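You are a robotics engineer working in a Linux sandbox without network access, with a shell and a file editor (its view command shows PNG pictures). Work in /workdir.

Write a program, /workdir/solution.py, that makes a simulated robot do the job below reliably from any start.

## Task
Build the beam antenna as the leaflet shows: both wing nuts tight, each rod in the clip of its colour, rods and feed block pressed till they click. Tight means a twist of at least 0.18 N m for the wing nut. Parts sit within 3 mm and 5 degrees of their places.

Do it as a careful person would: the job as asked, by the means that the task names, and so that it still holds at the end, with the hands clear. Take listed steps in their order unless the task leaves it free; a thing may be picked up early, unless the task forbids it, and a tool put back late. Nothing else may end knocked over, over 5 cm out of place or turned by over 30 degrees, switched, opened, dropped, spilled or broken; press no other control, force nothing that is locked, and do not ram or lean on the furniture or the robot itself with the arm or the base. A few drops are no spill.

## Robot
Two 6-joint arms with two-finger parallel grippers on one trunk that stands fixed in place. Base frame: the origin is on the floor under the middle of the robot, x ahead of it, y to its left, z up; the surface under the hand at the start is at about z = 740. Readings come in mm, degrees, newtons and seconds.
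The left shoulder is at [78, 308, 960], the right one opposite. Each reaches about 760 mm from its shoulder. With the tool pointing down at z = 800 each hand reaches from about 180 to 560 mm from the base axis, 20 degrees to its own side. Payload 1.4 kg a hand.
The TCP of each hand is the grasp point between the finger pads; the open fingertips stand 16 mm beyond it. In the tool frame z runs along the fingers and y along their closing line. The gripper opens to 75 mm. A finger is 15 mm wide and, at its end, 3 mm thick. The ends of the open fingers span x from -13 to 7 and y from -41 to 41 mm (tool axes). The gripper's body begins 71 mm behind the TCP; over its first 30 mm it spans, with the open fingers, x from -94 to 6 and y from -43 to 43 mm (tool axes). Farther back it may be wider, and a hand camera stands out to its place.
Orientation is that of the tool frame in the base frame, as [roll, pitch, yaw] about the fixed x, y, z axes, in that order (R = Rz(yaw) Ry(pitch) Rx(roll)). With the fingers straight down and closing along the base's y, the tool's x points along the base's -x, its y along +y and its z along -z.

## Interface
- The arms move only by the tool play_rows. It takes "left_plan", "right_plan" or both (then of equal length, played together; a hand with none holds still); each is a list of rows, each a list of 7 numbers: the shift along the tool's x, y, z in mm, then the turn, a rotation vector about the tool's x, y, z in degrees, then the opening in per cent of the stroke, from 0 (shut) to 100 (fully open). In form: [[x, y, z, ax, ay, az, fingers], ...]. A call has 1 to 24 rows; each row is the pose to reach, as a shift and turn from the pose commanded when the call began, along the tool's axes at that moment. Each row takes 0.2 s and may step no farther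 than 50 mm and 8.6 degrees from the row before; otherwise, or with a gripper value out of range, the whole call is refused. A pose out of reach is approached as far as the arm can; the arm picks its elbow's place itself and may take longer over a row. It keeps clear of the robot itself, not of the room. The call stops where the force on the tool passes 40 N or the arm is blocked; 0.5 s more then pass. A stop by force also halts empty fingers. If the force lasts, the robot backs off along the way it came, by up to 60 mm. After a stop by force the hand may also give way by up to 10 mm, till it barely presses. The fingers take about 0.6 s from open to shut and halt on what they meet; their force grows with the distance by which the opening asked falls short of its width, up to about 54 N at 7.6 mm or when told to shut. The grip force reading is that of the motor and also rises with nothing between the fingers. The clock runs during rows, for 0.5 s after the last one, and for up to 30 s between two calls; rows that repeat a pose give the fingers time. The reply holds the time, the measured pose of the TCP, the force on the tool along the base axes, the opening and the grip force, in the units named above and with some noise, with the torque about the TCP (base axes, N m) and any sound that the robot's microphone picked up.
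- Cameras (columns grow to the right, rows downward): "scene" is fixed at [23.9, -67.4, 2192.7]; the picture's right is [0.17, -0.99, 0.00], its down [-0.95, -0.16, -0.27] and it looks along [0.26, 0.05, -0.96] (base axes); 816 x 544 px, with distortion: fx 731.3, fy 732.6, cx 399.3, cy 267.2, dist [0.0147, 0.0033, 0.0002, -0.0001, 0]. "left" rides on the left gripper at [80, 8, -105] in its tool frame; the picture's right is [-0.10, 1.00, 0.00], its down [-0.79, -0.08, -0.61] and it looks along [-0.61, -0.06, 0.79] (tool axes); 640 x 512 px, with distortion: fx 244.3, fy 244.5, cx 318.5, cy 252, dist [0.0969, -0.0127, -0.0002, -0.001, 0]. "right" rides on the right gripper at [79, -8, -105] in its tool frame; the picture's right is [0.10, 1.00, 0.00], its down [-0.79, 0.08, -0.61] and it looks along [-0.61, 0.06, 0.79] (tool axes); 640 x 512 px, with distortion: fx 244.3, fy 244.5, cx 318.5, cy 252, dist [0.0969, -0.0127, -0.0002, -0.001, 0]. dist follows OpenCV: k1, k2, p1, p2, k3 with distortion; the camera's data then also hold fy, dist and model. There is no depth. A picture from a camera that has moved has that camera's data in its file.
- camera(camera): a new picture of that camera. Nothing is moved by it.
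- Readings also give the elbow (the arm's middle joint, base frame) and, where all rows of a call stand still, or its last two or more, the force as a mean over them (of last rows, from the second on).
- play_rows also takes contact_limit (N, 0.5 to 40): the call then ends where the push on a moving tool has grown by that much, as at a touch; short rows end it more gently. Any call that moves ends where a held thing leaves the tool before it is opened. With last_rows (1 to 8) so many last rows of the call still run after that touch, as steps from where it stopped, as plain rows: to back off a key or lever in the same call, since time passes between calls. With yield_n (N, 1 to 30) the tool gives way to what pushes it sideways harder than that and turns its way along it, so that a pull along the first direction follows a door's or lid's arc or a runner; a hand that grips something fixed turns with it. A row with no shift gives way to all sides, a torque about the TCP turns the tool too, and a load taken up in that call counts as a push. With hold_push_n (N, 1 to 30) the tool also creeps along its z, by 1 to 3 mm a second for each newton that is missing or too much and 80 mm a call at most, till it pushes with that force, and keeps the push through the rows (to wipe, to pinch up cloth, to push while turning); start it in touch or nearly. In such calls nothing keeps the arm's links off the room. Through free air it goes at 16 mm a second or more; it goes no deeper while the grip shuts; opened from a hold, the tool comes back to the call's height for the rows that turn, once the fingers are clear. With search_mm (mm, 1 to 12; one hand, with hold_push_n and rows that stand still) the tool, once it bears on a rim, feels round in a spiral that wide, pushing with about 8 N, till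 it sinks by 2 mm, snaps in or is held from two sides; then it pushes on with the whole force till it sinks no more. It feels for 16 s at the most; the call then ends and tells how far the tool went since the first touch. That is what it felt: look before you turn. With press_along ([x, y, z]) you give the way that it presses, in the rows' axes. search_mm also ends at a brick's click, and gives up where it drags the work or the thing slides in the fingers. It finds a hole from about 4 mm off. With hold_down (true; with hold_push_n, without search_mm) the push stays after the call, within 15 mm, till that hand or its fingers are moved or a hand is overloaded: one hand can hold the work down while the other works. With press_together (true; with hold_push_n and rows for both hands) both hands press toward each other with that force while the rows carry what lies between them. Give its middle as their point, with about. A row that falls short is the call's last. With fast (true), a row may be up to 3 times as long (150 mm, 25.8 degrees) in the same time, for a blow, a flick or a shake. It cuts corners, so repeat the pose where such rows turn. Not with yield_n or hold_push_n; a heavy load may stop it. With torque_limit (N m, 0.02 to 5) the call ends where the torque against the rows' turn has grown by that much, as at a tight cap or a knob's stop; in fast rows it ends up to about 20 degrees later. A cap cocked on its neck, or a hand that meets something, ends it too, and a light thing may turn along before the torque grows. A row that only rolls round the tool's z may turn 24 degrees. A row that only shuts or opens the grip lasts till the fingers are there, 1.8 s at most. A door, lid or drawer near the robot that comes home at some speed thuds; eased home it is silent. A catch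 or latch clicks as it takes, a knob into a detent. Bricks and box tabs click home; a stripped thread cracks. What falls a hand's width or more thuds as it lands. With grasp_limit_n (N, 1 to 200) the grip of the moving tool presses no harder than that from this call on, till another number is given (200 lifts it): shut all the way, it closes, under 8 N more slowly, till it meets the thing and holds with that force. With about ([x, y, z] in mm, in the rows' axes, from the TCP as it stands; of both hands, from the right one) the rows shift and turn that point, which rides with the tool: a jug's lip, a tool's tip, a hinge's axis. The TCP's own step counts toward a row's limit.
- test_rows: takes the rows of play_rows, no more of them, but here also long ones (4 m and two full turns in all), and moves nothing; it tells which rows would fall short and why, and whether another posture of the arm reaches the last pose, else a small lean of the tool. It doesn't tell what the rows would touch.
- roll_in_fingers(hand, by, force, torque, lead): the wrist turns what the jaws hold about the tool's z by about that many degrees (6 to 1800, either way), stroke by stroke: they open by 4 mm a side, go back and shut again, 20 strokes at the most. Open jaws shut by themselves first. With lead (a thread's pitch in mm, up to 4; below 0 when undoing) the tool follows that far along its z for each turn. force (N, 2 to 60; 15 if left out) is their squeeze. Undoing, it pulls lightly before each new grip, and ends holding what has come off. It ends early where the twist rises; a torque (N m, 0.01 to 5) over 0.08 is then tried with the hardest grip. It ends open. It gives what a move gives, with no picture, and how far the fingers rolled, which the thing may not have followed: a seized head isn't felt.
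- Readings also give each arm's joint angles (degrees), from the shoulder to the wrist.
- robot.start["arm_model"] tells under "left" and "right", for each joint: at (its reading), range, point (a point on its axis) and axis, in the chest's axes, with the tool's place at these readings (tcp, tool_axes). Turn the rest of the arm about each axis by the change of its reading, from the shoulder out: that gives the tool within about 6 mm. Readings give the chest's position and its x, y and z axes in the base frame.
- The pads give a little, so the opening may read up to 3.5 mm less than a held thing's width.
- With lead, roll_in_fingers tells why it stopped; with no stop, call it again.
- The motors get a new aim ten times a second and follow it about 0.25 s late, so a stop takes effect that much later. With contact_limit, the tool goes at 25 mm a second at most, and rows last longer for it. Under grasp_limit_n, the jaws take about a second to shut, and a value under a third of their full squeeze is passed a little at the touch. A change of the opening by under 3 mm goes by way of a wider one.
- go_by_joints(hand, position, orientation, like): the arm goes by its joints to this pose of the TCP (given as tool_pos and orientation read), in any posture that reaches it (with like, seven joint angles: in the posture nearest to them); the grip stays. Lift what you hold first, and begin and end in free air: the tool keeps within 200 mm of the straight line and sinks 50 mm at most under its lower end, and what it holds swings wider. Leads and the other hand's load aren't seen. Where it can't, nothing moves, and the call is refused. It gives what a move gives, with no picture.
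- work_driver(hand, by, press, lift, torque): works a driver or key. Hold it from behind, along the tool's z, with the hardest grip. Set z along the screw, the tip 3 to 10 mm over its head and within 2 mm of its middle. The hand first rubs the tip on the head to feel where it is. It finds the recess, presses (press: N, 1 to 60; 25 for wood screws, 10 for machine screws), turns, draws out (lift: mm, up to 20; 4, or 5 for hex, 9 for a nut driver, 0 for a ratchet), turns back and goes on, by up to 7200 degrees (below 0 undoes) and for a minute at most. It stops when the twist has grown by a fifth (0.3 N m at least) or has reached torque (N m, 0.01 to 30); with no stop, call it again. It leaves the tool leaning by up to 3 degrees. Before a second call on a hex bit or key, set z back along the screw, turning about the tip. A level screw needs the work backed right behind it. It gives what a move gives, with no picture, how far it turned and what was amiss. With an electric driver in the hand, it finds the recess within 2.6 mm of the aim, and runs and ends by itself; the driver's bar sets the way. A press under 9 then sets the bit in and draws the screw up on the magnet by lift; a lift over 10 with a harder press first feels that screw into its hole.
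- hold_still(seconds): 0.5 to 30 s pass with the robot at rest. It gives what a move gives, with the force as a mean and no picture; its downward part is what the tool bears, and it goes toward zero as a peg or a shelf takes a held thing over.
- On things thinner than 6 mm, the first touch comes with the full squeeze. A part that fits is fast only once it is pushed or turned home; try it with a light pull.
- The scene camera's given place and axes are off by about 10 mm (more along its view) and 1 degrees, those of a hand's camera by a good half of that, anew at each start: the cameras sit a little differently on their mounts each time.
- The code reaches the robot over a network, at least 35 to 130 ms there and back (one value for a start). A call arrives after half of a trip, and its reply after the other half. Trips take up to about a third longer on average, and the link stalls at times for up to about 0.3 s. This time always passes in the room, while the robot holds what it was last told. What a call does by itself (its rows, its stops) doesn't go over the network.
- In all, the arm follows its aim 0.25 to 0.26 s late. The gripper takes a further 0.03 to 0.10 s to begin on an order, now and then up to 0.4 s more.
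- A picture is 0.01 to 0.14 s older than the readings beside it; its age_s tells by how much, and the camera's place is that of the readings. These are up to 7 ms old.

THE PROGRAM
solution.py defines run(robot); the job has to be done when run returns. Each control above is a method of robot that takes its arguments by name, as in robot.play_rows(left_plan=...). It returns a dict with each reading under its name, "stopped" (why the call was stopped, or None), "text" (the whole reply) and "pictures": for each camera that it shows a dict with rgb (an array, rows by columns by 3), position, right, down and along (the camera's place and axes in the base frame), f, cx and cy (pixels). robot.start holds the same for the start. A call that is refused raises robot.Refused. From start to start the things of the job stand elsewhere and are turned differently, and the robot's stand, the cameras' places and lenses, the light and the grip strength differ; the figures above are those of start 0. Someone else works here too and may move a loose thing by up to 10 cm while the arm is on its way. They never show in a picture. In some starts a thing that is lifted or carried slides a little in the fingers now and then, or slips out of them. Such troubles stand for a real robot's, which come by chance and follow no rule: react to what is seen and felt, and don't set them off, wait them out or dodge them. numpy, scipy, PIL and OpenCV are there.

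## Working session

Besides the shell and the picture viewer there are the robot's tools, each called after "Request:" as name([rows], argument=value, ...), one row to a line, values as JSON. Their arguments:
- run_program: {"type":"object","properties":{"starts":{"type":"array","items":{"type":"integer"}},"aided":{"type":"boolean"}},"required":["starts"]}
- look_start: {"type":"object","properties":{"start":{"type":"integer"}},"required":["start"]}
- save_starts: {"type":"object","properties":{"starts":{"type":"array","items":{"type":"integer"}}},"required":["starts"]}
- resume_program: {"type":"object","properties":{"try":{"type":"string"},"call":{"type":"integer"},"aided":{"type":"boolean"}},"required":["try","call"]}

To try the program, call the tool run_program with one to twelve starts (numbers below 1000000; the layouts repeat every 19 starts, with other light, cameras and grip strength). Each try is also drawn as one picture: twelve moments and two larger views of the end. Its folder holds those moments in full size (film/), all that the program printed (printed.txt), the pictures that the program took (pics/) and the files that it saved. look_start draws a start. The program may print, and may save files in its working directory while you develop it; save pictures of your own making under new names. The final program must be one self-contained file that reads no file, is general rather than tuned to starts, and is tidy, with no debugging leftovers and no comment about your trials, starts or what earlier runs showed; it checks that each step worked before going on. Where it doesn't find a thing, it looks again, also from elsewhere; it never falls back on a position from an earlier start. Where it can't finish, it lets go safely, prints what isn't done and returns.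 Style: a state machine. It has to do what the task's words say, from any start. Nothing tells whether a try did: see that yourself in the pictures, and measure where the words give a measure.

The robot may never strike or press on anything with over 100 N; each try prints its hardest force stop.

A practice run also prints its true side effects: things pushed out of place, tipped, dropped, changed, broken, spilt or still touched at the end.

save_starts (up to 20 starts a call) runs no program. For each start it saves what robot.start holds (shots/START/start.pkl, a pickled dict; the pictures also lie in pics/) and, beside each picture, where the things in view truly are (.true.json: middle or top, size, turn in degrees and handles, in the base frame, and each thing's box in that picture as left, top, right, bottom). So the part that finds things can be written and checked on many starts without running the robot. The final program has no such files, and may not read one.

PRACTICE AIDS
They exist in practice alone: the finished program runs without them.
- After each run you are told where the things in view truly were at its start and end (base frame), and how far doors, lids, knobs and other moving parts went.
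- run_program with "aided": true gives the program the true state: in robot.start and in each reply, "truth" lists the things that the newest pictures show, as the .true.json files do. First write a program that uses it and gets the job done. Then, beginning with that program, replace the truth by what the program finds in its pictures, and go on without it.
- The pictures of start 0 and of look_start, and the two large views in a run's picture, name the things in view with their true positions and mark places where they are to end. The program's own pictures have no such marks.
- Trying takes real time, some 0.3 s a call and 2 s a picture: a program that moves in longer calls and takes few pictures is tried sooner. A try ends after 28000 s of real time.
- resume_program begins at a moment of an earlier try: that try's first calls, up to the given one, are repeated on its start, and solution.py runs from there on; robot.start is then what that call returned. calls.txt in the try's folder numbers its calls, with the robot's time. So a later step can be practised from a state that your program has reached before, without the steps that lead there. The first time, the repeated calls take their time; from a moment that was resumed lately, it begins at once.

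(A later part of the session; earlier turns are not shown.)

```bash
cd /workdir; wc -l src/*.py; cat solution.py; cat src/i_job.py
```

```text
   100 src/a_geometry.py
   150 src/b_shapes.py
   202 src/c_views.py
   147 src/d_things.py
   184 src/e_chain.py
   172 src/f_board.py
   294 src/f_parts.py
   308 src/g_arm.py
   337 src/h_route.py
   599 src/i_job.py
  2493 total
import sys,os; sys.path.insert(0,'/workdir/dev')
if os.getcwd().endswith('start3'): from e21 import run
else: from e20 import run


# ---------------------------------------------------------------------------- the job

RIMS = {"rod": 8.6, "feed": 7.2, "bracket": STUD_TOP - BOOM_TOP, "nut": 0.0}
PITCH, AMPLE_TWIST = 1.05, 0.42


class State(enum.Enum):
    LOCATE = "find the board"
    SURVEY = "look over the bench"
    SEEK = "look for a missing part"
    CHOOSE = "choose the next move"
    PICK = "pick a part up"
    CARRY = "carry it"
    PUT_DOWN = "put it down for a better grip"
    INSERT = "set it in its place and press it home"
    START_NUT = "start a nut on its stud"
    TIGHTEN = "turn the nut by one stroke"
    INSPECT = "check the finished antenna"
    RECOVER = "get clear after a mishap"
    FINISH = "let go and draw back"
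    DONE = "done"


def at_rest(name, pose):
    """A seen pose made exact if the part plainly stands or lies flat, and the doubt about it."""
    kind = kind_of(name)
    core = carry(pose, CORES[kind])
    for down in (-Z, X, -X) if kind in ("rod", "feed") else (-Z,):
        down = pose[:3, :3] @ down
        level = turn(angle(down, -Z) * unit(cross(down, -Z)), core) @ pose
        if angle(down, -Z) < (3 if kind == "rod" else 6) and abs(laid(kind, level)[2, 3] - level[2, 3]) < 1.6:
            return laid(kind, level), spread(1.2, 1.2, 0.2, 0.6, 0.6, 2)
    return pose, spread(1.2, 1.2, 0.8, 2.5, 2.5, 2)


def aligned(held, grasp, share):
    """A part's pose in the tool frame once the closing fingers have centred it, and turned it by this share."""
    line, point = held[:3, :3] @ grasp[:3, 1], carry(held @ grasp, (0, 0, 12))
    return shift(0, -point[1], 0) @ turn(share * angle(line, Y) * unit(cross(line, Y)), point) @ held


def turning(pose, degrees, axis):
    """The poses of a hand that turns a nut clockwise by each of these angles."""
    return np.array([shift(0, 0, -PITCH * a / 360) @ turn(-a * Z, axis) @ pose for a in degrees])


def stroke_length(arm, tool, axis, opening, obstacles):
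    """How far the hand can turn a nut from this pose."""
    angles = np.arange(0, 216, 5)
    tools = turning(tool, angles, axis)
    joints = arm.solve(tools)
    free = (arm.chain.room(joints) > 4) & np.r_[True, abs(np.diff(joints, axis=0)).max(1) < 30]
    count = np.argmin(np.r_[free, False])
    if count:
        free[:count:2] = obstacles.clearance(tools[:count:2], hand_balls(round(opening))) > 1
    return 5 * (np.argmin(np.r_[free, False]) - 1)


class Builder:
    """The state machine. Each state is a method that does one step, checks it, and names the next state."""

    def __init__(self, robot):
        self.robot, self.bench = robot, Bench()
        self.arms = [Arm(robot, side, self.bench) for side in ("left", "right")]
        self.grasps = {kind: Grasps(kind, self.arms) for kind in RESTS}
        self.arm, self.name = self.arms[0], None
        self.route = self.plan = self.goal = self.origin = self.grip_doubt = self.threading = None
        self.doubts, self.hints, self.views = {}, {}, []
        self.counts, self.shunned = collections.Counter(), collections.defaultdict(list)
        self.problem, self.inspected = None, False

    def run(self, state=State.LOCATE):
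        while state is not State.DONE:
            note("STATE", state, self)
            try:
                state = getattr(self, state.name.lower())()
            except (Trouble, self.robot.Refused) as trouble:
                note("TROUBLE", trouble)
                self.problem = f"{trouble} (step: {state.value})"
                state = State.RECOVER if self.again("trouble", 30) else State.DONE if state is State.FINISH else State.FINISH
        if self.todo:
            print(f"Not done: {', '.join(self.todo)}. Last problem: {self.problem}.")
        else:
            print("The antenna is built.")

    # ------------------------------------------------------------------ helpers

    @property
    def todo(self):
        return [name for name in ORDER if name not in self.bench.mounted]

    def again(self, what, most):
        """Counts one more try at something, and tells whether that is still within bounds."""
        self.counts[what] += 1
        return self.counts[what] <= most

    def use(self, arm):
        for other in self.arms:
            if other is not arm:
                self.arm = other
                other.park()
        self.arm = arm

    def give_up(self, problem):
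        self.problem = problem
        return State.FINISH

    def lose(self, name, near):
        """Forgets where a part is, but for the point near which it was last."""
        note("LOST", name, near)
        self.bench.loose.pop(name, None)
        self.hints[name], self.threading = np.array([*near[:2], MAT]), None
        return State.SEEK

    def scan(self, target, height, swing=0, second=False):
        """Takes a picture of a point with the nearer hand, or with the other one if it can."""
        arms = sorted(self.arms, key=lambda arm: norm(arm.base - target) - 60 * (arm is self.arm), reverse=second)
        for arm in arms:
            if (joints := arm.viewpoint(target, height, swing)) is not None and norm(arm.base - target) < 700 + 300 * (not second):
                self.use(arm)
                arm.transit(joints, 10)
                self.views = self.views[-17:] + [arm.look()]
                return

    def recognise_parts(self, area, least=None):
        """Enters the missing parts that the latest pictures show. Gives the spots that deserve a closer look."""
        missing = [name for name in self.todo if name not in self.bench.loose]
        found, doubtful = find_parts(self.views, missing, self.bench, area)
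        for name, seen in found.items():
            note("seen", name, seen.score, seen.margin, carry(seen.pose, shape_of(name).middle), angle(seen.pose[:3, 2], Z))
            if seen.sure or least and seen.score > least:
                self.bench.loose[name], self.doubts[name] = at_rest(name, seen.pose)
            else:
                self.hints[name] = seen.pose[:3, 3]
        return doubtful

    def follow(self, name, view, play=(0.5, 0.5, 0.1, 0.3, 0.3, 1)):
        """Finds a loose part anew near its known pose. Tells whether it is still there."""
        shape, pose, others = shape_of(name), self.bench.loose[name], self.bench.things(name)
        doubt = self.doubts[name] + spread(*play)
        near, found, remaining = refine(shape, pose, view, doubt, others)
        moved, score = search(shape, pose, view, 4 * doubt + spread(4, 4, 0.3, 1, 1, 6), others, 1 if found > 0.7 else 6)
        note("follow", name, found, score, difference(near, pose), difference(moved, pose))
        if score > found + 0.08:
            near, found, remaining = refine(shape, moved, view, doubt + spread(2, 2, 0, 0, 0, 2), others)
        if found > 0.5:
            self.bench.loose[name], self.doubts[name] = near, remaining
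        return found > 0.5

    def watch_load(self, view):
        """Measures how the part sits in the fingers. Gives how far it has slid, or raises Trouble if it is gone."""
        arm, shape, held = self.arm, shape_of(self.name), self.arm.load[1]
        view = arm.close_up(view)
        kept, found, _ = refine(shape, held, view, self.grip_doubt)
        slid, score = search(shape, held, view, spread(4, 0.4, 4, 0.7, 8, 0.7), starts=2 if found > 0.7 else 8)
        if score < 0.5:
            slid, score = max((slid, score), search(shape, held, view, spread(9, 1, 9, 4, 30, 4), starts=40), key=lambda r: r[1])
        note("load", found, score, arm.opening, difference(kept, held), difference(slid, held))
        if max(found, score) < 0.3 and arm.opening < max(1.5, self.plan.width - 4):
            arm.load = None
            raise Trouble(f"the {self.name} slipped out of the fingers")
        if score > max(found + 0.07, 0.45):
            kept, _, self.grip_doubt = refine(shape, slid, view, spread(2, 0.3, 2, 0.5, 4, 0.5))
        arm.load = self.name, kept
        off = difference(kept @ shift(shape.middle), held @ shift(shape.middle))
        return norm(off[:3]) + norm(off[3:]) / 2

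    def line_up(self, height, aside=(0, 0)):
        """Brings the held part to this height over its seat. Tells whether the grip still suits that."""
        arm = self.arm
        for attempt in range(4):
            if self.watch_load(arm.look()) > 4:
                return False
            held = arm.load[1]
            part = shift(*aside, height) @ self.bench.boom @ self.goal
            off = difference(part, arm.pose @ held)
            note("line up", off)
            if attempt == 3 or norm(off[:2]) < 0.45 + 0.15 * attempt and abs(off[2]) < 2 and norm(off[3:]) < 1.8:
                return True
            if norm(off[:3]) > 3 or norm(off[3:]) > 3:
                arm.slide(part @ inverse(held), 0.2)
            arm.settle(part @ inverse(held), 0.4, 4, held[:3, 3], 1.5)

    def offset(self, name, seat, view):
        """How far a picture shows a part to be from a pose in the boom's frame. None if it is not there."""
        shape, pose = shape_of(name), self.bench.boom @ seat
        others = [(shape_of(key), self.bench.boom @ place) for key, place in self.bench.mounted.items() if key != name]
        seen, found = search(shape, pose, view, spread(0.7, 0.7, 3, 2, 2, 2), [(BOOM, self.bench.boom), *others], 4)
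        note("offset", name, found, difference(seen, pose))
        return difference(seen, pose) if found > 0.45 else None

    # ------------------------------------------------------------------ states

    def locate(self):
        start, views = self.robot.start, []
        for camera, picture in start["pictures"].items():
            views.append(View(picture))
            if camera != "scene":
                hide_hand(views[-1], read_pose(start, camera), start[camera + "_grip_width"], 14)
        stand = find_stand(views)
        for arm in self.arms:
            arm.calibration = Calibration(arm.chain, stand, arm.mount)
            arm.study_fingers([start["pictures"][arm.side]], arm.opening)
            arm.look(start["pictures"][arm.side])
        for arm in sorted(self.arms, key=lambda arm: -arm.sign * start[arm.side + "_tool_pos"][1]):
            arm.jump(arm.parking)
        return State.SURVEY

    def survey(self):
        """Looks over the whole bench with both hands, which also teaches each where it truly is."""
        middle, swing = np.mean([arm.base[1] for arm in self.arms]), (0, 40, -40)[self.counts["survey"] % 3]
        if not self.again("survey", 8):
            return self.give_up("a part could not be found")
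        self.views = []
        for arm in self.arms:
            self.use(arm)
            rows = [y for y in (400, 240, 80, -80, -240, -400) if (y - middle) * arm.sign > 0][::arm.sign]
            for x, opening, row in ((-150, 45, rows), (70, 10, rows[::-1])):
                pictures = []
                for y in row:
                    if (joints := arm.viewpoint(np.array([x, y, MAT]), 885, swing)) is not None:
                        arm.transit(joints, opening)
                        pictures.append(arm.picture())
                        if y == row[-1] and self.counts["survey"] == 1:
                            arm.study_fingers(pictures, arm.opening)
                        self.views.append(arm.look(pictures[-1]))
        if not all(arm.calibration.sights for arm in self.arms):
            self.problem = "the work board could not be found"
            return State.SURVEY
        doubtful = self.recognise_parts(AREA)
        for name in self.todo:
            if name not in self.bench.loose and name not in self.hints and doubtful:
                self.hints[name] = doubtful.pop(0)
        return State.SEEK

    def seek(self):
        """Looks closely where a missing part may be, then round that place, then everywhere."""
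        missing = [name for name in self.todo if name not in self.bench.loose]
        hinted = [name for name in missing if name in self.hints]
        if not hinted:
            needed = missing and (missing[0] == self.todo[0] or self.counts["survey"] < 2)
            return State.SURVEY if needed else State.CHOOSE
        name, near = hinted[0], self.hints[hinted[0]]
        if not self.again(("seek", name), 12):
            return self.give_up(f"the {name} could not be found")
        area = np.clip([near[:2] - 150, near[:2] + 150], *AREA)
        for height, least, looks in (
                (865, None, [(0, 0, 0, False), (0, 0, 55, False)]),
                (865, None, [(-70, 70, 0, False), (70, 70, -30, False), (70, -70, 0, False), (-70, -70, 30, False)]),
                (835, 0.5, [(0, 0, -55, False), (0, 0, 20, False), (0, 0, 0, True)])):
            for x, y, swing, second in looks:
                target = (near if x else self.hints[name]) + [x, y, 0]
                self.scan(np.array([*np.clip(target[:2], *AREA), MAT]), height, swing, second)
            self.recognise_parts(area, least)
            if name in self.bench.loose:
                break
        self.hints = {key: spot for key, spot in self.hints.items() if key != name and key not in self.bench.loose}
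        return State.SEEK

    def choose(self):
        """Plans the next pick: the next part, or one that would get out of reach or is in the way."""
        bench, todo = self.bench, self.todo
        self.views = []
        if not todo:
            return State.FINISH if self.inspected else State.INSPECT
        if todo[0] not in bench.loose:
            return State.SEEK
        for k, name in enumerate(todo[1:], 1):
            if name in bench.loose and self.endangered(name, todo[0]) and self.counts["early", name] < 2:
                if self.take_on(Route(self.grasps[kind_of(name)], bench, name, todo[:k])):
                    return State.PICK
        if self.take_on(Route(self.grasps[kind_of(todo[0])], bench, todo[0])):
            return State.PICK
        ends = bench.loose[todo[0]], bench.boom @ seats(todo[0])[0]
        for name in sorted(bench.loose, key=lambda name: norm((bench.loose[name] - ends[0])[:3, 3]))[1:]:
            pose = bench.loose.pop(name)
            helps = Route(self.grasps[kind_of(todo[0])], bench, todo[0]).pick().cost < np.inf
            bench.loose[name] = pose
            if helps and self.take_on(Route(self.grasps[kind_of(name)], bench, name, todo[:todo.index(name)], pose)):
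                return State.PICK
        if self.again(("stuck", todo[0]), 2):
            return self.lose(todo[0], ends[0][:3, 3])
        return self.give_up(f"the {todo[0]} lies where no hand can get at it")

    def endangered(self, name, first):
        """Whether a part is hard to get at, or will be once another one is on the boom."""
< truncated lines 304-317 >
....name, self.bench
        if not self.again(("pick", name), 20):
            return self.give_up(f"the {name} could not be brought to its place")
        self.use(arm)
        planned, back = bench.loose[name], shift(0, 0, -BACK_OFF)
        arm.approach(planned @ plan.before @ back, plan.opening)
        if not self.follow(name, arm.look()):
            self.shunned[name].append(plan)
            return self.lose(name, planned[:3, 3])
        self.origin, goal = bench.loose[name], bench.loose[name] @ plan.before
        off = difference(goal, planned @ plan.before)
        if norm(off[:3]) > 4 or norm(off[3:]) > 8:
            return State.CHOOSE
        arm.slide(goal @ shift(0, 0, -12), 0.3, rest=0)
        arm.settle(goal @ shift(0, 0, -12), 1.5, 1, height=3)
        arm.slide(goal, 0.2, rest=0)
        off = arm.settle(goal, 1.0, 3, (0, 0, 12), 1.2)
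        note("at grasp", off, arm.force)
        if norm(off[:3]) < 4:
            arm.grip(0, 4)
            if self.measure_grip(arm.look(learn=False)):
                del bench.loose[name]
                arm.rise()
                return State.CARRY
        self.shunned[name].append(plan)
        arm.let_go(plan.opening)
        arm.back_off()
        return State.CHOOSE if self.follow(name, arm.look(), (2, 2, 0.5, 3, 3, 6)) else self.lose(name, planned[:3, 3])

    def measure_grip(self, view):
        """Finds how the part sits in the fingers that have just closed on it. Tells whether they hold it."""
        arm, plan, shape = self.arm, self.plan, shape_of(self.name)
        skew = angle(plan.before[:3, 1], plan.after[:3, 1])
        hide_hand(view, view.tool, arm.opening, 1)
        doubt = self.doubts[self.name] + spread(0.3, 0.5, 0.3, 1.5, 1, 1.5, axes=view.tool)
        doubt += spread(1, 0.5, 1, 4, 5, 4, axes=view.tool) * (skew / 15) ** 2
        starts = [view.tool @ aligned(inverse(view.tool) @ self.origin, plan.after, share)
                  for share in ((1, 0.7, 0.35, 0) if skew > 4 else (1,))]
        others = self.bench.things(self.name)
        pose, found, remaining = max((refine(shape, start, view, doubt, others) for start in starts), key=lambda r: r[1])
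        moved, score = search(shape, pose, view, spread(3, 1, 3, 5, 10, 5, axes=view.tool), others, 1 if found > 0.65 else 12)
        note("grip", arm.opening, found, score, difference(pose, self.origin), difference(moved, pose))
        if score > found + 0.1:
            pose, found, remaining = refine(shape, moved, view, 4 * doubt, others)
        if arm.opening < plan.width - 4 or found < 0.4:
            return False
        axes = np.kron(np.eye(2), view.tool[:3, :3])
        arm.load, self.grip_doubt = (self.name, inverse(view.tool) @ pose), axes.T @ remaining @ axes
        return True

    def carry(self):
        arm, name = self.arm, self.name
        self.watch_load(arm.look())
        held = arm.load[1]
        where = self.route.destination(arm, held, 0.4 + 0.6 * self.counts["put down", name])
        if where is None or not self.again(("carry", name), 14):
            self.shunned[name].append(self.plan)
            where = self.origin, False
        goal, mounting = where
        arm.transit(arm.solve(shift(0, 0, RISE + 4) @ goal @ inverse(held))[0])
        self.goal = inverse(self.bench.boom) @ goal if mounting else goal
        return State.PUT_DOWN if not mounting else State.START_NUT if kind_of(name) == "nut" else State.INSERT

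    def put_down(self):
        arm, name = self.arm, self.name
        if self.watch_load(arm.look()) > 4:
            return State.CARRY
        held = arm.load[1]
        tool = self.goal @ inverse(held)
        arm.slide(shift(0, 0, 6) @ tool, 0.25, rest=0)
        arm.slide(shift(0, 0, -1.5) @ tool, 0.1)
        note("put", difference(arm.pose, tool), arm.force)
        pose = arm.pose @ held
        arm.let_go(min(STROKE, max(arm.opening, 3) + SPARE_OPENING))
        self.counts["early" if self.route.early else "put down", name] += 1
        self.shunned[name] = self.shunned[name] if self.goal is self.origin else []
        ways = [way for _, _, way in other_ways(kind_of(name), pose)]
        self.bench.loose[name] = min(ways, key=lambda way: norm(rotvec(way @ inverse(pose))))
        self.doubts[name] = spread(2, 2, 0.2, 0.6, 0.6, 3)
        arm.back_off()
        return State.CHOOSE if self.follow(name, arm.look()) else self.lose(name, pose[:3, 3])

    def aside(self):
        """How far beside its seat to aim the part: not at all at first, then in a widening pattern."""
        attempt = self.counts["insert", self.name] - 1
        ahead = unit((self.goal[:3, 3] - self.arm.pose @ self.arm.calibration.mount[:, 3] @ np.eye(4)[:, :3]) * [1, 1, 0])
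        pattern = [(0, 0), (0, 0), (1, 0), (-1, 0), (0, 1), (0, -1), (2, 0), (-2, 0)][attempt % 8]
        return (pattern[0] * ahead + pattern[1] * cross(Z, ahead))[:2]

    def insert(self):
        arm, name, kind = self.arm, self.name, kind_of(self.name)
        if not self.again(("insert", name), 24):
            return self.give_up(f"the {name} would not go into its place")
        if not self.line_up(RIMS[kind] + 3.5, self.aside()):
            arm.rise(RISE - RIMS[kind])
            return State.CARRY
        held, arm.clicked = arm.load[1], False
        tool = self.bench.boom @ self.goal @ inverse(held)
        arm.slide(shift(*self.aside(), 0.5) @ tool, 0.07)
        off = difference(arm.pose @ held, tool @ held)
        note("down", off, arm.force, arm.clicked)
        if off[2] > 0.55 * RIMS[kind]:
            view = arm.look(learn=False)
            note("on rim", difference(arm.pose @ held, self.bench.boom @ self.goal))
            arm.slide(shift(0, 0, RIMS[kind] + 5) @ tool, 0.15, rest=2)
            return State.INSERT
        for force in (3,) if kind == "bracket" else (5, 9, 13, 17, 22):
            clicked = arm.clicked
            arm.press(shift(*off[:2], 0) @ tool, force, held[:3, 3])
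            note("press", force, difference(arm.pose @ held, tool @ held), arm.force, arm.clicked)
            if clicked or arm.clicked and force > 8:
                break
        arm.press(shift(*off[:2], 0) @ tool, 0, held[:3, 3])
        if kind != "bracket" and not arm.clicked:
            off = self.offset(name, self.goal, arm.look(learn=False))
            if off is not None and off[2] > 3.5:
                arm.slide(shift(0, 0, RIMS[kind] + 5) @ tool, 0.15, rest=2)
                return State.INSERT
        arm.let_go(arm.opening + SPARE_OPENING)
        self.bench.mount(name, self.goal)
        arm.back_off()
        off = self.offset(name, self.goal, arm.look())
        if off is not None and abs(off[2]) < 2 and (arm.clicked or kind == "bracket" or abs(off[2]) < 0.8):
            return State.CHOOSE
        if off is None and arm.clicked:
            return State.CHOOSE
        self.bench.mount(name, None)
        if off is None:
            return self.lose(name, self.goal[:3, 3])
        self.bench.loose[name], self.doubts[name] = nudge(self.bench.boom @ self.goal, off), spread(1, 1, 1, 2, 2, 2)
        return State.CHOOSE

    def start_nut(self):
        arm, name = self.arm, self.name
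        if not self.again(("insert", name), 24):
            return self.give_up(f"the {name} would not start on its stud")
        if not self.line_up(3.5, self.aside()):
            arm.rise(RISE - 3)
            return State.CARRY
        held = arm.load[1]
        seat = self.bench.boom @ self.goal
        tool, axis = seat @ inverse(held), seat[:3, 3]
        arm.slide(shift(*self.aside(), -3.5) @ tool, 0.07)
        note("on stud", difference(arm.pose @ held, seat), arm.force, arm.reply.get("heard"))
        run = max(20, stroke_length(arm, tool, axis, arm.opening + SPARE_OPENING, self.route.now))
        self.twist(shift(0, 0, -3) @ tool, axis, run)
        tool = turning(tool, [run], axis)[0]
        note("started", run, difference(arm.pose, tool), arm.force, arm.torque)
        travel = []
        for step in (4, -4, 0):
            arm.slide(shift(step, 0, -1) @ tool, 0.12, rest=0)
            travel.append((arm.pose @ held)[0, 3])
        note("tug", np.array(travel) - axis[0])
        if travel[0] - travel[1] > 5:
            arm.slide(shift(0, 0, RISE) @ tool, 0.2, rest=2)
            return State.CARRY
        self.bench.loose[name], self.threading = turning(seat, [run], axis)[0], name
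        arm.let_go(arm.opening + SPARE_OPENING)
        return State.TIGHTEN

    def twist(self, tool, axis, run):
        """Turns the held nut clockwise. Tells whether the twist rose before the end of the stroke."""
        path = self.arm.solve(turning(tool, np.r_[2, np.linspace(6, run - 3, run // 8 + 1), run], axis))
        try:
            self.arm.play(path + self.arm.lead(path), torque_limit=0.25)
        except Trouble:
            return True
        return False

    def wring(self, axis):
        """Turns the held nut on in small steps. Tells whether the twist became ample."""
        arm = self.arm
        for tool in turning(arm.pose, range(6, 55, 6), axis):
            joints = arm.solve(tool)
            if arm.chain.room(joints)[0] < -1:
                break
            arm.play([joints[0] + arm.lead(joints)[0]] * 3)
            twist = arm.torque[2] + cross(arm.pose[:3, 3] - axis, arm.force)[2] / 1000
            note("wring", twist, difference(arm.pose, tool), arm.force)
            if twist > AMPLE_TWIST:
                return True
        return False

    def best_stroke(self, nut):
        """The arm, grasp, and length of the next stroke."""
        grasps, obstacles, best = self.grasps["nut"], self.bench.obstacles(self.name), (0, None, None, 0)
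        costs = grasps.reach(nut[None])[:, 0]
        costs += grasps.crowding(nut, np.isfinite(costs).any(0) & (abs(grasps.angles) <= 50), obstacles, (RISE,))
        for a, k in np.argwhere(costs < 3.5):
            arm = self.arms[a]
            run = stroke_length(arm, nut @ grasps.poses[k], nut[:3, 3], grasps.widths[k] + SPARE_OPENING, obstacles)
            score = run * (1 if arm is self.arm else 0.7) * (1 - tilts(grasps.poses[k]) / 200) / (1 + 0.15 * costs[a, k])
            best = max(best, (score, arm, k, run), key=lambda option: option[0])
        return best[1:]

    def tighten(self):
        name, bench, grasps = self.name, self.bench, self.grasps["nut"]
        if not self.again(("stroke", name), 70):
            return self.give_up(f"the {name} would not get tight")
        arm, k, run = self.best_stroke(bench.loose[name])
        if arm is None:
            return self.give_up(f"no hand can turn the {name}")
        if norm((self.arm.pose - bench.loose[name])[:3, 3]) < 35:
            self.arm.rise(RISE - 4, 0.5)
        self.use(arm)
        grasp, opening = grasps.poses[k], grasps.widths[k] + SPARE_OPENING
        arm.transit(arm.solve(shift(0, 0, RISE - 4) @ bench.loose[name] @ grasp)[0], opening)
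        if not self.follow_nut(arm.look()):
            return self.lose(name, bench.loose[name][:3, 3])
        nut = bench.loose[name]
        tool, axis = nut @ grasp, nut[:3, 3]
        arm.slide(tool, 0.3, rest=0)
        off = arm.settle(tool, 1.3, 2, (0, 0, 12))
        arm.grip(0)
        note("stroke", arm.side, run, grasps.angles[k], arm.opening, off)
        tight = False
        if abs(arm.opening + 1 - grasps.widths[k]) < 3.5:
            before = arm.pose
            tight = self.twist(shift(0, 0, -0.7) @ tool, axis, run) and self.wring(axis)
            turned = (heading(before[:3, 1]) - heading(arm.pose[:3, 1]) + 30) % 360 - 30
            note("turned", turned, tight, arm.reply["stopped"], arm.force, arm.torque)
            bench.loose[name] = turning(nut, [turned], axis)[0]
        arm.let_go(opening)
        if not tight:
            return State.TIGHTEN
        arm.rise()
        if not self.follow_nut(arm.look()):
            return self.lose(name, axis)
        seat = inverse(bench.boom) @ bench.loose[name]
        if seat[2, 3] > NUT_SEAT + 2.2:
            self.problem = f"the {name} jams above its seat"
            return State.TIGHTEN if self.again(("jam", name), 2) else State.FINISH
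        bench.mount(name, seat)
        self.threading = None
        return State.CHOOSE

    def follow_nut(self, view):
        """Finds how high the nut sits on its stud and how it is turned. Tells whether it is there."""
        name, bench = self.name, self.bench
        nut = bench.loose[name]
        nut = shift(*carry(bench.boom, seats(name)[0][:3, 3])[:2], nut[2, 3]) @ turn(heading(nut[:3, 0]) * Z)
        for doubt, starts in ((6, 1), (50, 12)):
            seen, found = search(SHAPES["nut"], nut, view, spread(0.4, 0.4, 0.4, 0.3, 0.3, doubt), bench.things(name), starts)
            note("nut", found, seen[2, 3], difference(seen, nut))
            if found > 0.55:
                break
        if found > 0.45:
            bench.loose[name] = shift(*nut[:2, 3], seen[2, 3]) @ turn(heading(seen[:3, 0]) * Z)
        return found > 0.45

    def inspect(self):
        """Looks at every part once more, from two sides if need be."""
        for name, seat in sorted(self.bench.mounted.items(), key=lambda item: item[1][1, 3]):
            for swing in (None, 0, 50, -50):
                if swing is not None:
                    self.scan(seat[:3, 3], 880, swing)
                if self.views and norm((self.views[-1].tool - seat)[:2, 3]) < 130:
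                    off = self.offset(name, seat, self.views[-1])
                    if off is not None and norm(off[:3]) < 2.5 and norm(off[3:]) < 5:
                        break
            else:
                self.bench.mount(name, None)
                self.problem = f"the {name} is not in its place"
                return self.lose(name, seat[:3, 3])
        self.inspected = True
        return State.FINISH

    def recover(self):
        arm, name = self.arm, self.name
        if arm.load and arm.opening < self.plan.width - 4:
            arm.load = None
        if arm.load:
            arm.rise()
            return State.CARRY
        near = arm.pose[:3, 3]
        if arm.pose[2, 3] < 850:
            arm.grip(min(STROKE, max(arm.asked, arm.opening + SPARE_OPENING * (arm.asked < 1))))
            arm.back_off()
        if self.threading:
            return State.TIGHTEN
        if name in self.todo and name not in self.bench.loose and name not in self.hints:
            return self.lose(name, near)
        return State.CHOOSE if self.counts["survey"] else State.SURVEY

    def finish(self):
        if self.arm.load and self.again("put back", 1):
            arm, tool = self.arm, self.origin @ inverse(self.arm.load[1])
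            arm.approach(shift(0, 0, 8) @ tool)
            arm.slide(tool, 0.1)
            arm.let_go(arm.opening + SPARE_OPENING)
            arm.back_off()
        for arm in self.arms:
            arm.park()
        return State.DONE


def run(robot):
    Builder(robot).run()
```

```bash
cd /workdir; cat src/g_arm.py; cat dev/drive.py
```

```text
# ---------------------------------------------------------------------------- one arm

BACK_OFF, RISE = 32.0, 26.0


class Trouble(Exception):
    """A step did not work as planned."""


def read_pose(reply, side):
    T = shift(reply[side + "_tool_pos"])
    T[:3, :3] = Rotation.from_euler("xyz", reply[side + "_orientation"], degrees=True).as_matrix()
    return T


def row_lengths(poses):
    """The steps between these poses, as shares of the longest step that a row may take."""
    steps = differences(poses[1:], poses[:-1])
    return np.maximum(np.linalg.norm(steps[:, :3], axis=1) / 50, np.linalg.norm(steps[:, 3:], axis=1) / 8.6)


class Arm:
    """Moves one hand to true poses on the bench, allowing for the soft joints and their friction."""

    STIFFNESS = np.radians([80, 80, 80, 10, 10, 10])
    FRICTION = np.array([[-0.24, -0.85, -0.55, -0.35, -0.3, -0.3], [0.26, 0.85, 0.4, 0.35, 0.3, 0.33]])
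    TUCKED = np.array([0, 5, 95, 76, 90, 0.0])

    def __init__(self, robot, side, bench):
        self.robot, self.side, self.bench, self.sign = robot, side, bench, 1 if side == "left" else -1
        self.chain = Chain(robot.start["arm_model"][side], np.array(robot.start["chest position"]))
        self.mount = inverse(read_pose(robot.start, side)) @ View(robot.start["pictures"][side]).pose
        self.calibration = Calibration(self.chain, np.eye(4), self.mount)
        self.correction, self.load, self.clicked = np.eye(4), None, False
        self.parking = self.TUCKED + [40 * self.sign * self.chain.axes[0, 2], 0, 0, 0, 0, 0]
        self.take(robot.start)
        self.aim, self.asked, self.aim_known = self.joints, STROKE, False

    def take(self, reply):
        self.reply = reply
        self.joints = self.chain.solve(read_pose(reply, self.side)[None])[0]
        self.opening = float(reply[self.side + "_grip_width"])
        self.force = np.array(reply[self.side + "_wrist_force"], float)
        self.torque = np.array(reply[self.side + "_torque"], float)
        self.clicked |= any(sound in str(reply.get("heard")) for sound in ("snap", "click"))

    @property
    def slack(self):
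        return self.aim - self.joints

    @property
    def pose(self):
        return self.correction @ self.calibration.tools(self.joints, self.slack)[0]

    @property
    def base(self):
        return carry(self.calibration.stand, self.chain.points[0])

    def solve(self, poses, slack=0.0):
        return self.calibration.joints(inverse(self.correction) @ np.reshape(poses, (-1, 4, 4)), slack)

    def poses(self, joints):
        return self.correction @ self.calibration.tools(joints)

    def room(self, poses):
        return self.chain.room(self.solve(poses))

    def strain(self, tools):
        """A cost for rows of tool poses, and the ways to and from them, that grows as the joints near their limits."""
        back, room = inverse(self.calibration.stand), np.full(len(tools), np.inf)
        for moved in (tools, tools @ shift(0, 0, -BACK_OFF), shift(0, 0, RISE) @ tools):
            if (near := room > 0).any():
                joints = self.chain.solve(back @ moved[near]) - self.calibration.usual_errors
                room[near] = np.minimum(room[near], self.chain.room(joints) + (0 if moved is tools else 2))
        return np.where(room > 0, (np.maximum(0, 16 - room) / 14) ** 2 + 0.4 * np.maximum(0, 4 - room), np.inf)

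    def balls(self, opening=None):
        """The balls that cover the hand and its load."""
        hand = hand_balls(round(self.opening if opening is None else max(opening, self.opening)))
        return hand if self.load is None else np.vstack([hand, part_balls(*self.load)])

    def effort(self, joints, force, point=(0, 0, 0), torque=(0, 0, 0)):
        """How far the aim must lead these joints to put this force at a point of the tool, and this torque."""
        tool, axes, points = self.chain.forward(joints)
        back = self.calibration.stand[:3, :3].T
        lever = (tool[:, :3, :3] @ np.array(point, float) + tool[:, :3, 3])[:, None] - points
        moment = cross(lever, (np.array(force, float) @ back.T).reshape(-1, 1, 3)) / 1000 + back @ np.array(torque)
        return (axes * moment).sum(2) / self.STIFFNESS

    def jump(self, joints):
        """Goes to a posture in free air by an absolute order, after which the aim is known exactly."""
        tool = self.chain.forward(joints)[0][0]
        like = np.zeros(7)
        like[self.chain.used] = joints
        self.take(self.robot.go_by_joints(
            hand=self.side, position=tool[:3, 3].tolist(), like=like.tolist(),
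            orientation=Rotation.from_matrix(tool[:3, :3]).as_euler("xyz", degrees=True).tolist()))
        self.aim, self.aim_known = np.array(joints, float), not self.reply["stopped"]

    def play(self, aims, opening=None, **options):
        """Plays rows through these aims of the joints, with more rows where the steps are too long."""
        aims = np.vstack([self.aim, aims])
        while (lengths := row_lengths(self.chain.forward(aims)[0])).max() > 0.97:
            long = np.flatnonzero(lengths > 0.97)
            aims = np.insert(aims, long + 1, (aims[long] + aims[long + 1]) / 2, axis=0)
        self.asked = self.asked if opening is None else opening
        aims = aims[1:]
        while len(aims):
            tools = self.chain.forward(np.vstack([self.aim, aims[:24]]))[0]
            steps = differences(inverse(tools[0]) @ tools[1:], np.eye(4)[None])
            steps = steps[:np.argmax(np.r_[np.linalg.norm(steps[:, 3:], axis=1), 999] > 168)]
            rows = np.c_[steps, np.full(len(steps), 100 * self.asked / STROKE)].round(4).tolist()
            self.take(self.robot.play_rows(**{self.side + "_plan": rows}, **options))
            if self.reply["stopped"] or "out of reach" in self.reply["text"]:
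                self.aim, self.aim_known = self.joints, False
                raise Trouble(f"the {self.side} arm stopped: {self.reply['stopped'] or 'out of reach'}")
            self.aim, aims = aims[len(rows) - 1], aims[len(rows):]

    def grip(self, opening, rows=3):
        self.play([self.aim] * rows, opening)

    def lead(self, path):
        """How far the aim must lead each posture of a path for the joints to overcome their friction."""
        lead, anchor, leads = self.slack.clip(*self.FRICTION), self.joints, []
        for joints in path:
            moved = abs(joints - anchor) > 0.03
            lead = np.where(moved, np.where(joints > anchor, self.FRICTION[1], self.FRICTION[0]), lead)
            anchor = np.where(moved, joints, anchor)
            leads.append(lead)
        return np.array(leads)

    def travel(self, path, pace=0.8, opening=None, rest=1):
        """Follows a path of postures from the present one, easing in and out; pace 1 is the top speed."""
        path = np.vstack([self.joints, path])
        gone = np.r_[0, np.cumsum(row_lengths(self.chain.forward(path)[0]) + 1e-6)]
        ramp = 1 + 2.5 * min(1, pace + 0.2)
        count = int(np.ceil(gone[-1] / pace + ramp))
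        k = np.arange(count) + 0.5
        speed = np.minimum(1, np.minimum(k / ramp, ((count - k) / (ramp + 0.5)) ** 1.5))
        steps = np.column_stack([np.interp(np.cumsum(speed) / speed.sum() * gone[-1], gone, q) for q in path.T])
        aims = steps + self.lead(steps)
        self.play(np.vstack([aims, *[aims[-1]] * rest]), opening)

    def transit(self, goal, opening=None, rises=2):
        """Goes to a posture through free air, on as low a way as clears everything."""
        if not self.aim_known:
            self.jump(self.joints)
        self.correction = np.eye(4)
        obstacles, balls, share = self.bench.obstacles(), self.balls(opening), np.linspace(0, 1, 49)[:, None]
        best = None
        for tuck, lift in ((0, 0), (0, 4), (0.15, 3), (0, 9), (0.3, 6), (0.1, 14), (0.5, 9), (0.8, 9), (1, 15)):
            wait = min(0.25, 0.012 * lift + 0.2 * tuck)
            path = self.joints + (goal - self.joints) * ease((share - wait) / (1 - 2 * wait))
            rise = ease(np.minimum(share, 1 - share) / 0.35)
            path += rise * (tuck * (self.TUCKED - path) * [0, 1, 1, 1, 1, 0] - [0, lift, 0, 0, 0, 0])
            poses = self.poses(path)
            gaps, gone = obstacles.clearance(poses, balls), np.r_[0, np.cumsum(row_lengths(poses))]
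            wanted = np.minimum(14, np.minimum(gaps[0] + 12 * gone, gaps[-1] + 12 * (gone[-1] - gone)) - 1)
            lack = (wanted - gaps).max()
            if best is None or lack < best[0]:
                best = lack, path, (gaps - np.minimum(0, wanted)).min()
            if lack <= 0:
                break
        if best[2] > -1:
            self.travel(best[1][1:], 0.85, opening, 2)
        elif rises:
            self.rise()
            self.transit(goal, opening, rises - 1)
        else:
            raise Trouble(f"the {self.side} arm has no free way")

    def approach(self, goal, opening=None):
        """Goes to a pose near the work, from above unless the hand is already there."""
        off, above = difference(goal, self.pose), shift(0, 0, RISE) @ goal
        if norm(off[:3]) > 15 or norm(off[3:]) > 12 or not self.aim_known:
            self.transit(self.solve(above if self.room(above)[0] > 0 else goal)[0], opening)
        self.slide(goal, 0.35, opening, 2)

    def rise(self, height=RISE, pace=0.35):
        self.slide(shift(0, 0, height) @ self.pose, pace, rest=2)

    def let_go(self, opening):
        self.load = None
        self.grip(opening)

    def back_off(self):
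        self.slide(self.pose @ shift(0, 0, -BACK_OFF), 0.3, rest=2)

    def press(self, tool, force, point):
        """Presses straight down with a point of the tool, which meets firm ground when the tool has this pose."""
        joints = self.solve(tool)
        aim = joints[0] + self.effort(joints, -force * Z, point)[0]
        aim += 0.5 * self.lead(self.solve(shift(0, 0, -3) @ tool))[0] * (force > 0)
        self.play([self.aim + share * (aim - self.aim) for share in (0.35, 0.7, 1)])

    def park(self):
        if abs(self.joints - self.parking).max() > 4:
            self.transit(self.parking)

    def viewpoint(self, target, height, swing=0):
        """A posture with the hand at this height from which the camera looks as steeply as it can at the target."""
        azimuth, mount = heading(target - self.base), self.calibration.mount
        sight, poses, slants = unit(mount[:3, 2] - 0.38 * mount[:3, 1]), [], []
        for lean, back, side in itertools.product(range(0, 41, 8), (6, 0), (0, -25, 25)):
            T = turn(azimuth * Z) @ turn(-lean * Y) @ turn((swing + side) * Z) @ turn(back * Y) @ DOWN
            ray, eye = T[:3, :3] @ sight, T[:3, :3] @ mount[:3, 3]
            distance = (height + eye[2] - target[2]) / max(-ray[2], 0.2)
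            poses.append(shift(target - distance * ray - eye) @ T)
            slants.append(distance + abs(side))
        poses = np.array(poses)
        good = (self.room(poses) > 6) & (self.bench.obstacles().clearance(poses, self.balls(STROKE)) > 10)
        return self.solve(poses[np.argmin(np.where(good, slants, np.inf))])[0] if good.any() else None

    def line(self, start, goal):
        """The postures along a straight line between two poses."""
        count = int(3 * row_lengths(np.array([start, goal]))[0]) + 1
        return self.solve([blend(start, goal, (k + 1) / count) for k in range(count)])

    def slide(self, goal, pace=0.3, opening=None, rest=1, via=()):
        path = np.vstack([self.line(*ends) for ends in zip((self.pose, *via), (*via, goal))])
        if self.chain.room(path).min() < -6:
            raise Trouble(f"the {self.side} arm cannot reach there")
        lead = self.lead(path)[-1]
        self.travel(path + self.solve(goal, lead) - path[-1], pace, opening, rest)

    def settle(self, goal, within=0.7, tries=4, point=(0, 0, 0), height=2.0):
        """Nudges the joints, each from the side on which it rests, till a point of the tool is at its goal."""
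        for attempt in range(tries + 1):
            off = difference(goal @ shift(point), self.pose @ shift(point))
            if attempt == tries or (norm(off[:2]) < within and abs(off[2]) < height and norm(off[3:]) < 1.5):
                return off
            error, due = self.nudges(off, point, np.array([within, within, height, 1.5, 1.5, 1.5]))
            lead = np.where(due, self.FRICTION[(error > 0).astype(int), range(6)], self.slack)
            lead = np.where(due & (self.slack * error > 0), (lead + self.slack) / 2, lead)
            play = self.calibration.errors(self.joints, lead) - self.calibration.errors(self.joints, self.slack)
            aim = self.joints + error - play[0] + lead
            self.play([self.aim + share * (aim - self.aim) for share in (0.6, 0.9, 1)])

    def nudges(self, off, point, tolerance):
        """The turns of as few joints as will do, for a small move of a point of the tool."""
        place = self.poses(self.joints + np.vstack([np.zeros(6), 0.1 * np.eye(6)])) @ shift(point)
        J = differences(place[1:], place[:1]).T / 0.1 / tolerance[:, None]
        best = None
        for due in itertools.product((False, True), repeat=6):
            used = J * due
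            error = np.linalg.solve(used.T @ used + 0.05 * np.eye(6), used.T @ (off / tolerance))
            flips = np.array(due) * (0.1 + 0.15 * (self.slack * error < 0))
            cost = norm(J @ error - off / tolerance) ** 2 + flips.sum() + 0.05 * error @ error
            if best is None or cost < best[0]:
                best = cost, error, np.array(due)
        return best[1:]

    def picture(self):
        picture = self.robot.camera(camera=self.side)["pictures"][self.side]
        self.joints = self.chain.solve((View(picture).pose @ inverse(self.mount))[None])[0]
        return picture

    def study_fingers(self, pictures, opening):
        """Finds how the camera sits on the hand from pictures of the empty fingers."""
        views = [View(picture) for picture in pictures]
        for view in views:
            view.pose = self.calibration.mount
        shape, eye, doubt = hand_shape(round(opening, 1)), views[0].pose[:3, 3], Calibration.DOUBT[30:]
        starts = sorted(itertools.product((0, -5, 5, -10, 10), (0, -4, 4, -8, 8), (0, -7, 7, -14, 14)), key=norm)
        results = []
        for start in starts:
            results.append(fit(shape, shift(start), views, doubt, (6, 4, 2), prior=np.eye(4), most=120, pivot=eye))
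            if len(results) > 6 and max(result[1] for result in results) > 0.78:
                break
        pose = max(results, key=lambda result: result[1])[0]
        pose, found, information = fit(shape, pose, views, doubt, (3, 2), prior=np.eye(4), pivot=eye)
        if found > 0.55:
            self.calibration.add_glance(inverse(pose) @ views[0].pose, information / len(views))
        return found

    def look(self, picture=None, learn=True):
        """Takes a picture and locates it on the bench, which also teaches the calibration and finds the boom."""
        view, calibration, bench = View(picture or self.picture()), self.calibration, self.bench
        view.pose, doubt = calibration.expect(self.joints, self.slack)
        if not learn:
            doubt = doubt + spread(1.5, 1.5, 2, 0.3, 0.3, 0.3)
        expected, tool = view.pose, view.pose @ inverse(calibration.mount)
        hide_hand(view, tool, self.opening, 3 if calibration.glances else 14)
        others = [(shape_of(self.load[0]), tool @ self.load[1])] if self.load else []
        blur = 240 * np.sqrt(np.trace(doubt[:3, :3]) / 200 ** 2 + np.radians(1) ** 2 * np.trace(doubt[3:, 3:]))
        start = find_board(view, doubt) if blur > 9 else None
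        pose, view.found, information, boom = bench.locate(view, doubt, (7, 4, 2), others, start)
        if view.found < 0.55:
            pose, view.found, information, boom = bench.locate(view, 9 * doubt, (14, 8, 4, 2), others, start)
        view.doubt = doubt
        if view.found > 0.52:
            view.pose, bench.boom = pose, boom
            view.doubt = np.linalg.inv(np.linalg.inv(doubt) + calibration.trust(information))
            if learn:
                calibration.add_sight(self.joints, self.slack, pose, information)
        self.correction = view.pose @ inverse(calibration.expect(self.joints, self.slack)[0])
        view.tool = view.pose @ inverse(calibration.mount)
        note("look", self.side, view.found, difference(pose, expected), "boom", carry(bench.boom, BOOM.middle) - BOOM.middle, view)
        return view

    def close_up(self, view):
        """The same picture in the tool's frame, for a look at what the fingers hold."""
        view = copy.copy(view)
        view.pose, view.doubt = self.calibration.mount, Calibration.GRAIN
        hide_hand(view, np.eye(4), self.opening, 1)
        return view
"""runs the real state machine with logs and checkpoints"""
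from exp import *
import resource
def install(R,stop=None):
    def log(*a):
        if a[0]=='STATE':
            st,b=a[1:]; R.log('==',st.name,b.name if st.name not in('CHOOSE','SEEK') else '',f'cpu {time.process_time():.0f}')
            if st.name in('CHOOSE','TIGHTEN','INSERT','START_NUT','SEEK','CARRY'): save(R,b,st)
            if R.truth and st.name in('CHOOSE','TIGHTEN','INSERT','SEEK') and b.name: R.log('   truth',*truth_of(R,b.name))
            if stop and stop(b,st): raise StopIteration
            return
        if a[0]=='look':
            v=a[-1]; a=a[:-1]; b=R.builder; keep(v,dict(n=R.n,name=b.name,load=b.arm.load,loose=dict(b.bench.loose),boom=b.bench.boom,mounted=dict(b.bench.mounted),opening=b.arm.opening))
        if a[0] in('TROUBLE','LOST'): R.events.append(f"{R.n}:{a[0][0]} {str(a[1])[:50]}")
        R.log('  ',*a)
    LOG[0]=log; R.events=[]
def truth_of(R,name):
    k={'bracket':'bracket','feed':'feed'}.get(name,name.split()[0]); b=R.origin
    return [((np.array(t['centre'])-b).tolist(),t['yaw'],t['tilt']) for t in R.truth if k in t['name']]
def save(R,b,st):
    tabs={k:(g.places,g.table) for k,g in b.grasps.items()}; r=b.route; views=b.views; d=None
    for g in b.grasps.values(): g.places=g.table=None
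    for a in b.arms: a.robot=None; a.reply={k:v for k,v in a.reply.items() if k not in('pictures','truth')}
    b.robot=None; b.views=[]; b.route=r and (r.name,r.early,r.away_from)
    os.makedirs('cp',exist_ok=True); pickle.dump((b,st),open(f'cp/{R.n}.pkl','wb'))
    for k,g in b.grasps.items(): g.places,g.table=tabs[k]
    for a in b.arms: a.robot=R
    b.robot=R; b.route=r; b.views=views
def load_cp(path,R=None):
    b,st=pickle.load(open(path,'rb')); b.robot=R
    for a in b.arms: a.robot=R
    if b.route and b.route[0] in b.todo:
        n,early,away=b.route; b.route=Route(b.grasps[kind_of(n)],b.bench,n,b.todo[:b.todo.index(n)] if early else (),away)
    else: b.route=None
    return b,st
def driver(resume=None,stop=None):
    def run(robot):
        R=Rec(robot); install(R,stop); s=int(os.getcwd().split('start')[-1]); st=State.LOCATE
        from truth import layout
        R.origin=layout(s)[1]; R.events=[]
        try:
            if resume: b,st=load_cp(f'/workdir/runs/{resume[0]}/cp/{resume[1]}.pkl',R); R.n=resume[1]
            else: b=Builder(R)
            R.builder=b; b.run(st)
        except StopIteration: print('stopped')
        except Exception: R.log(traceback.format_exc()); print(traceback.format_exc()[-400:])
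        R.save(); print('cpu',round(time.process_time()),'MB',resource.getrusage(0).ru_maxrss//1024,*R.events[:6],sep=' ')
    return run
```

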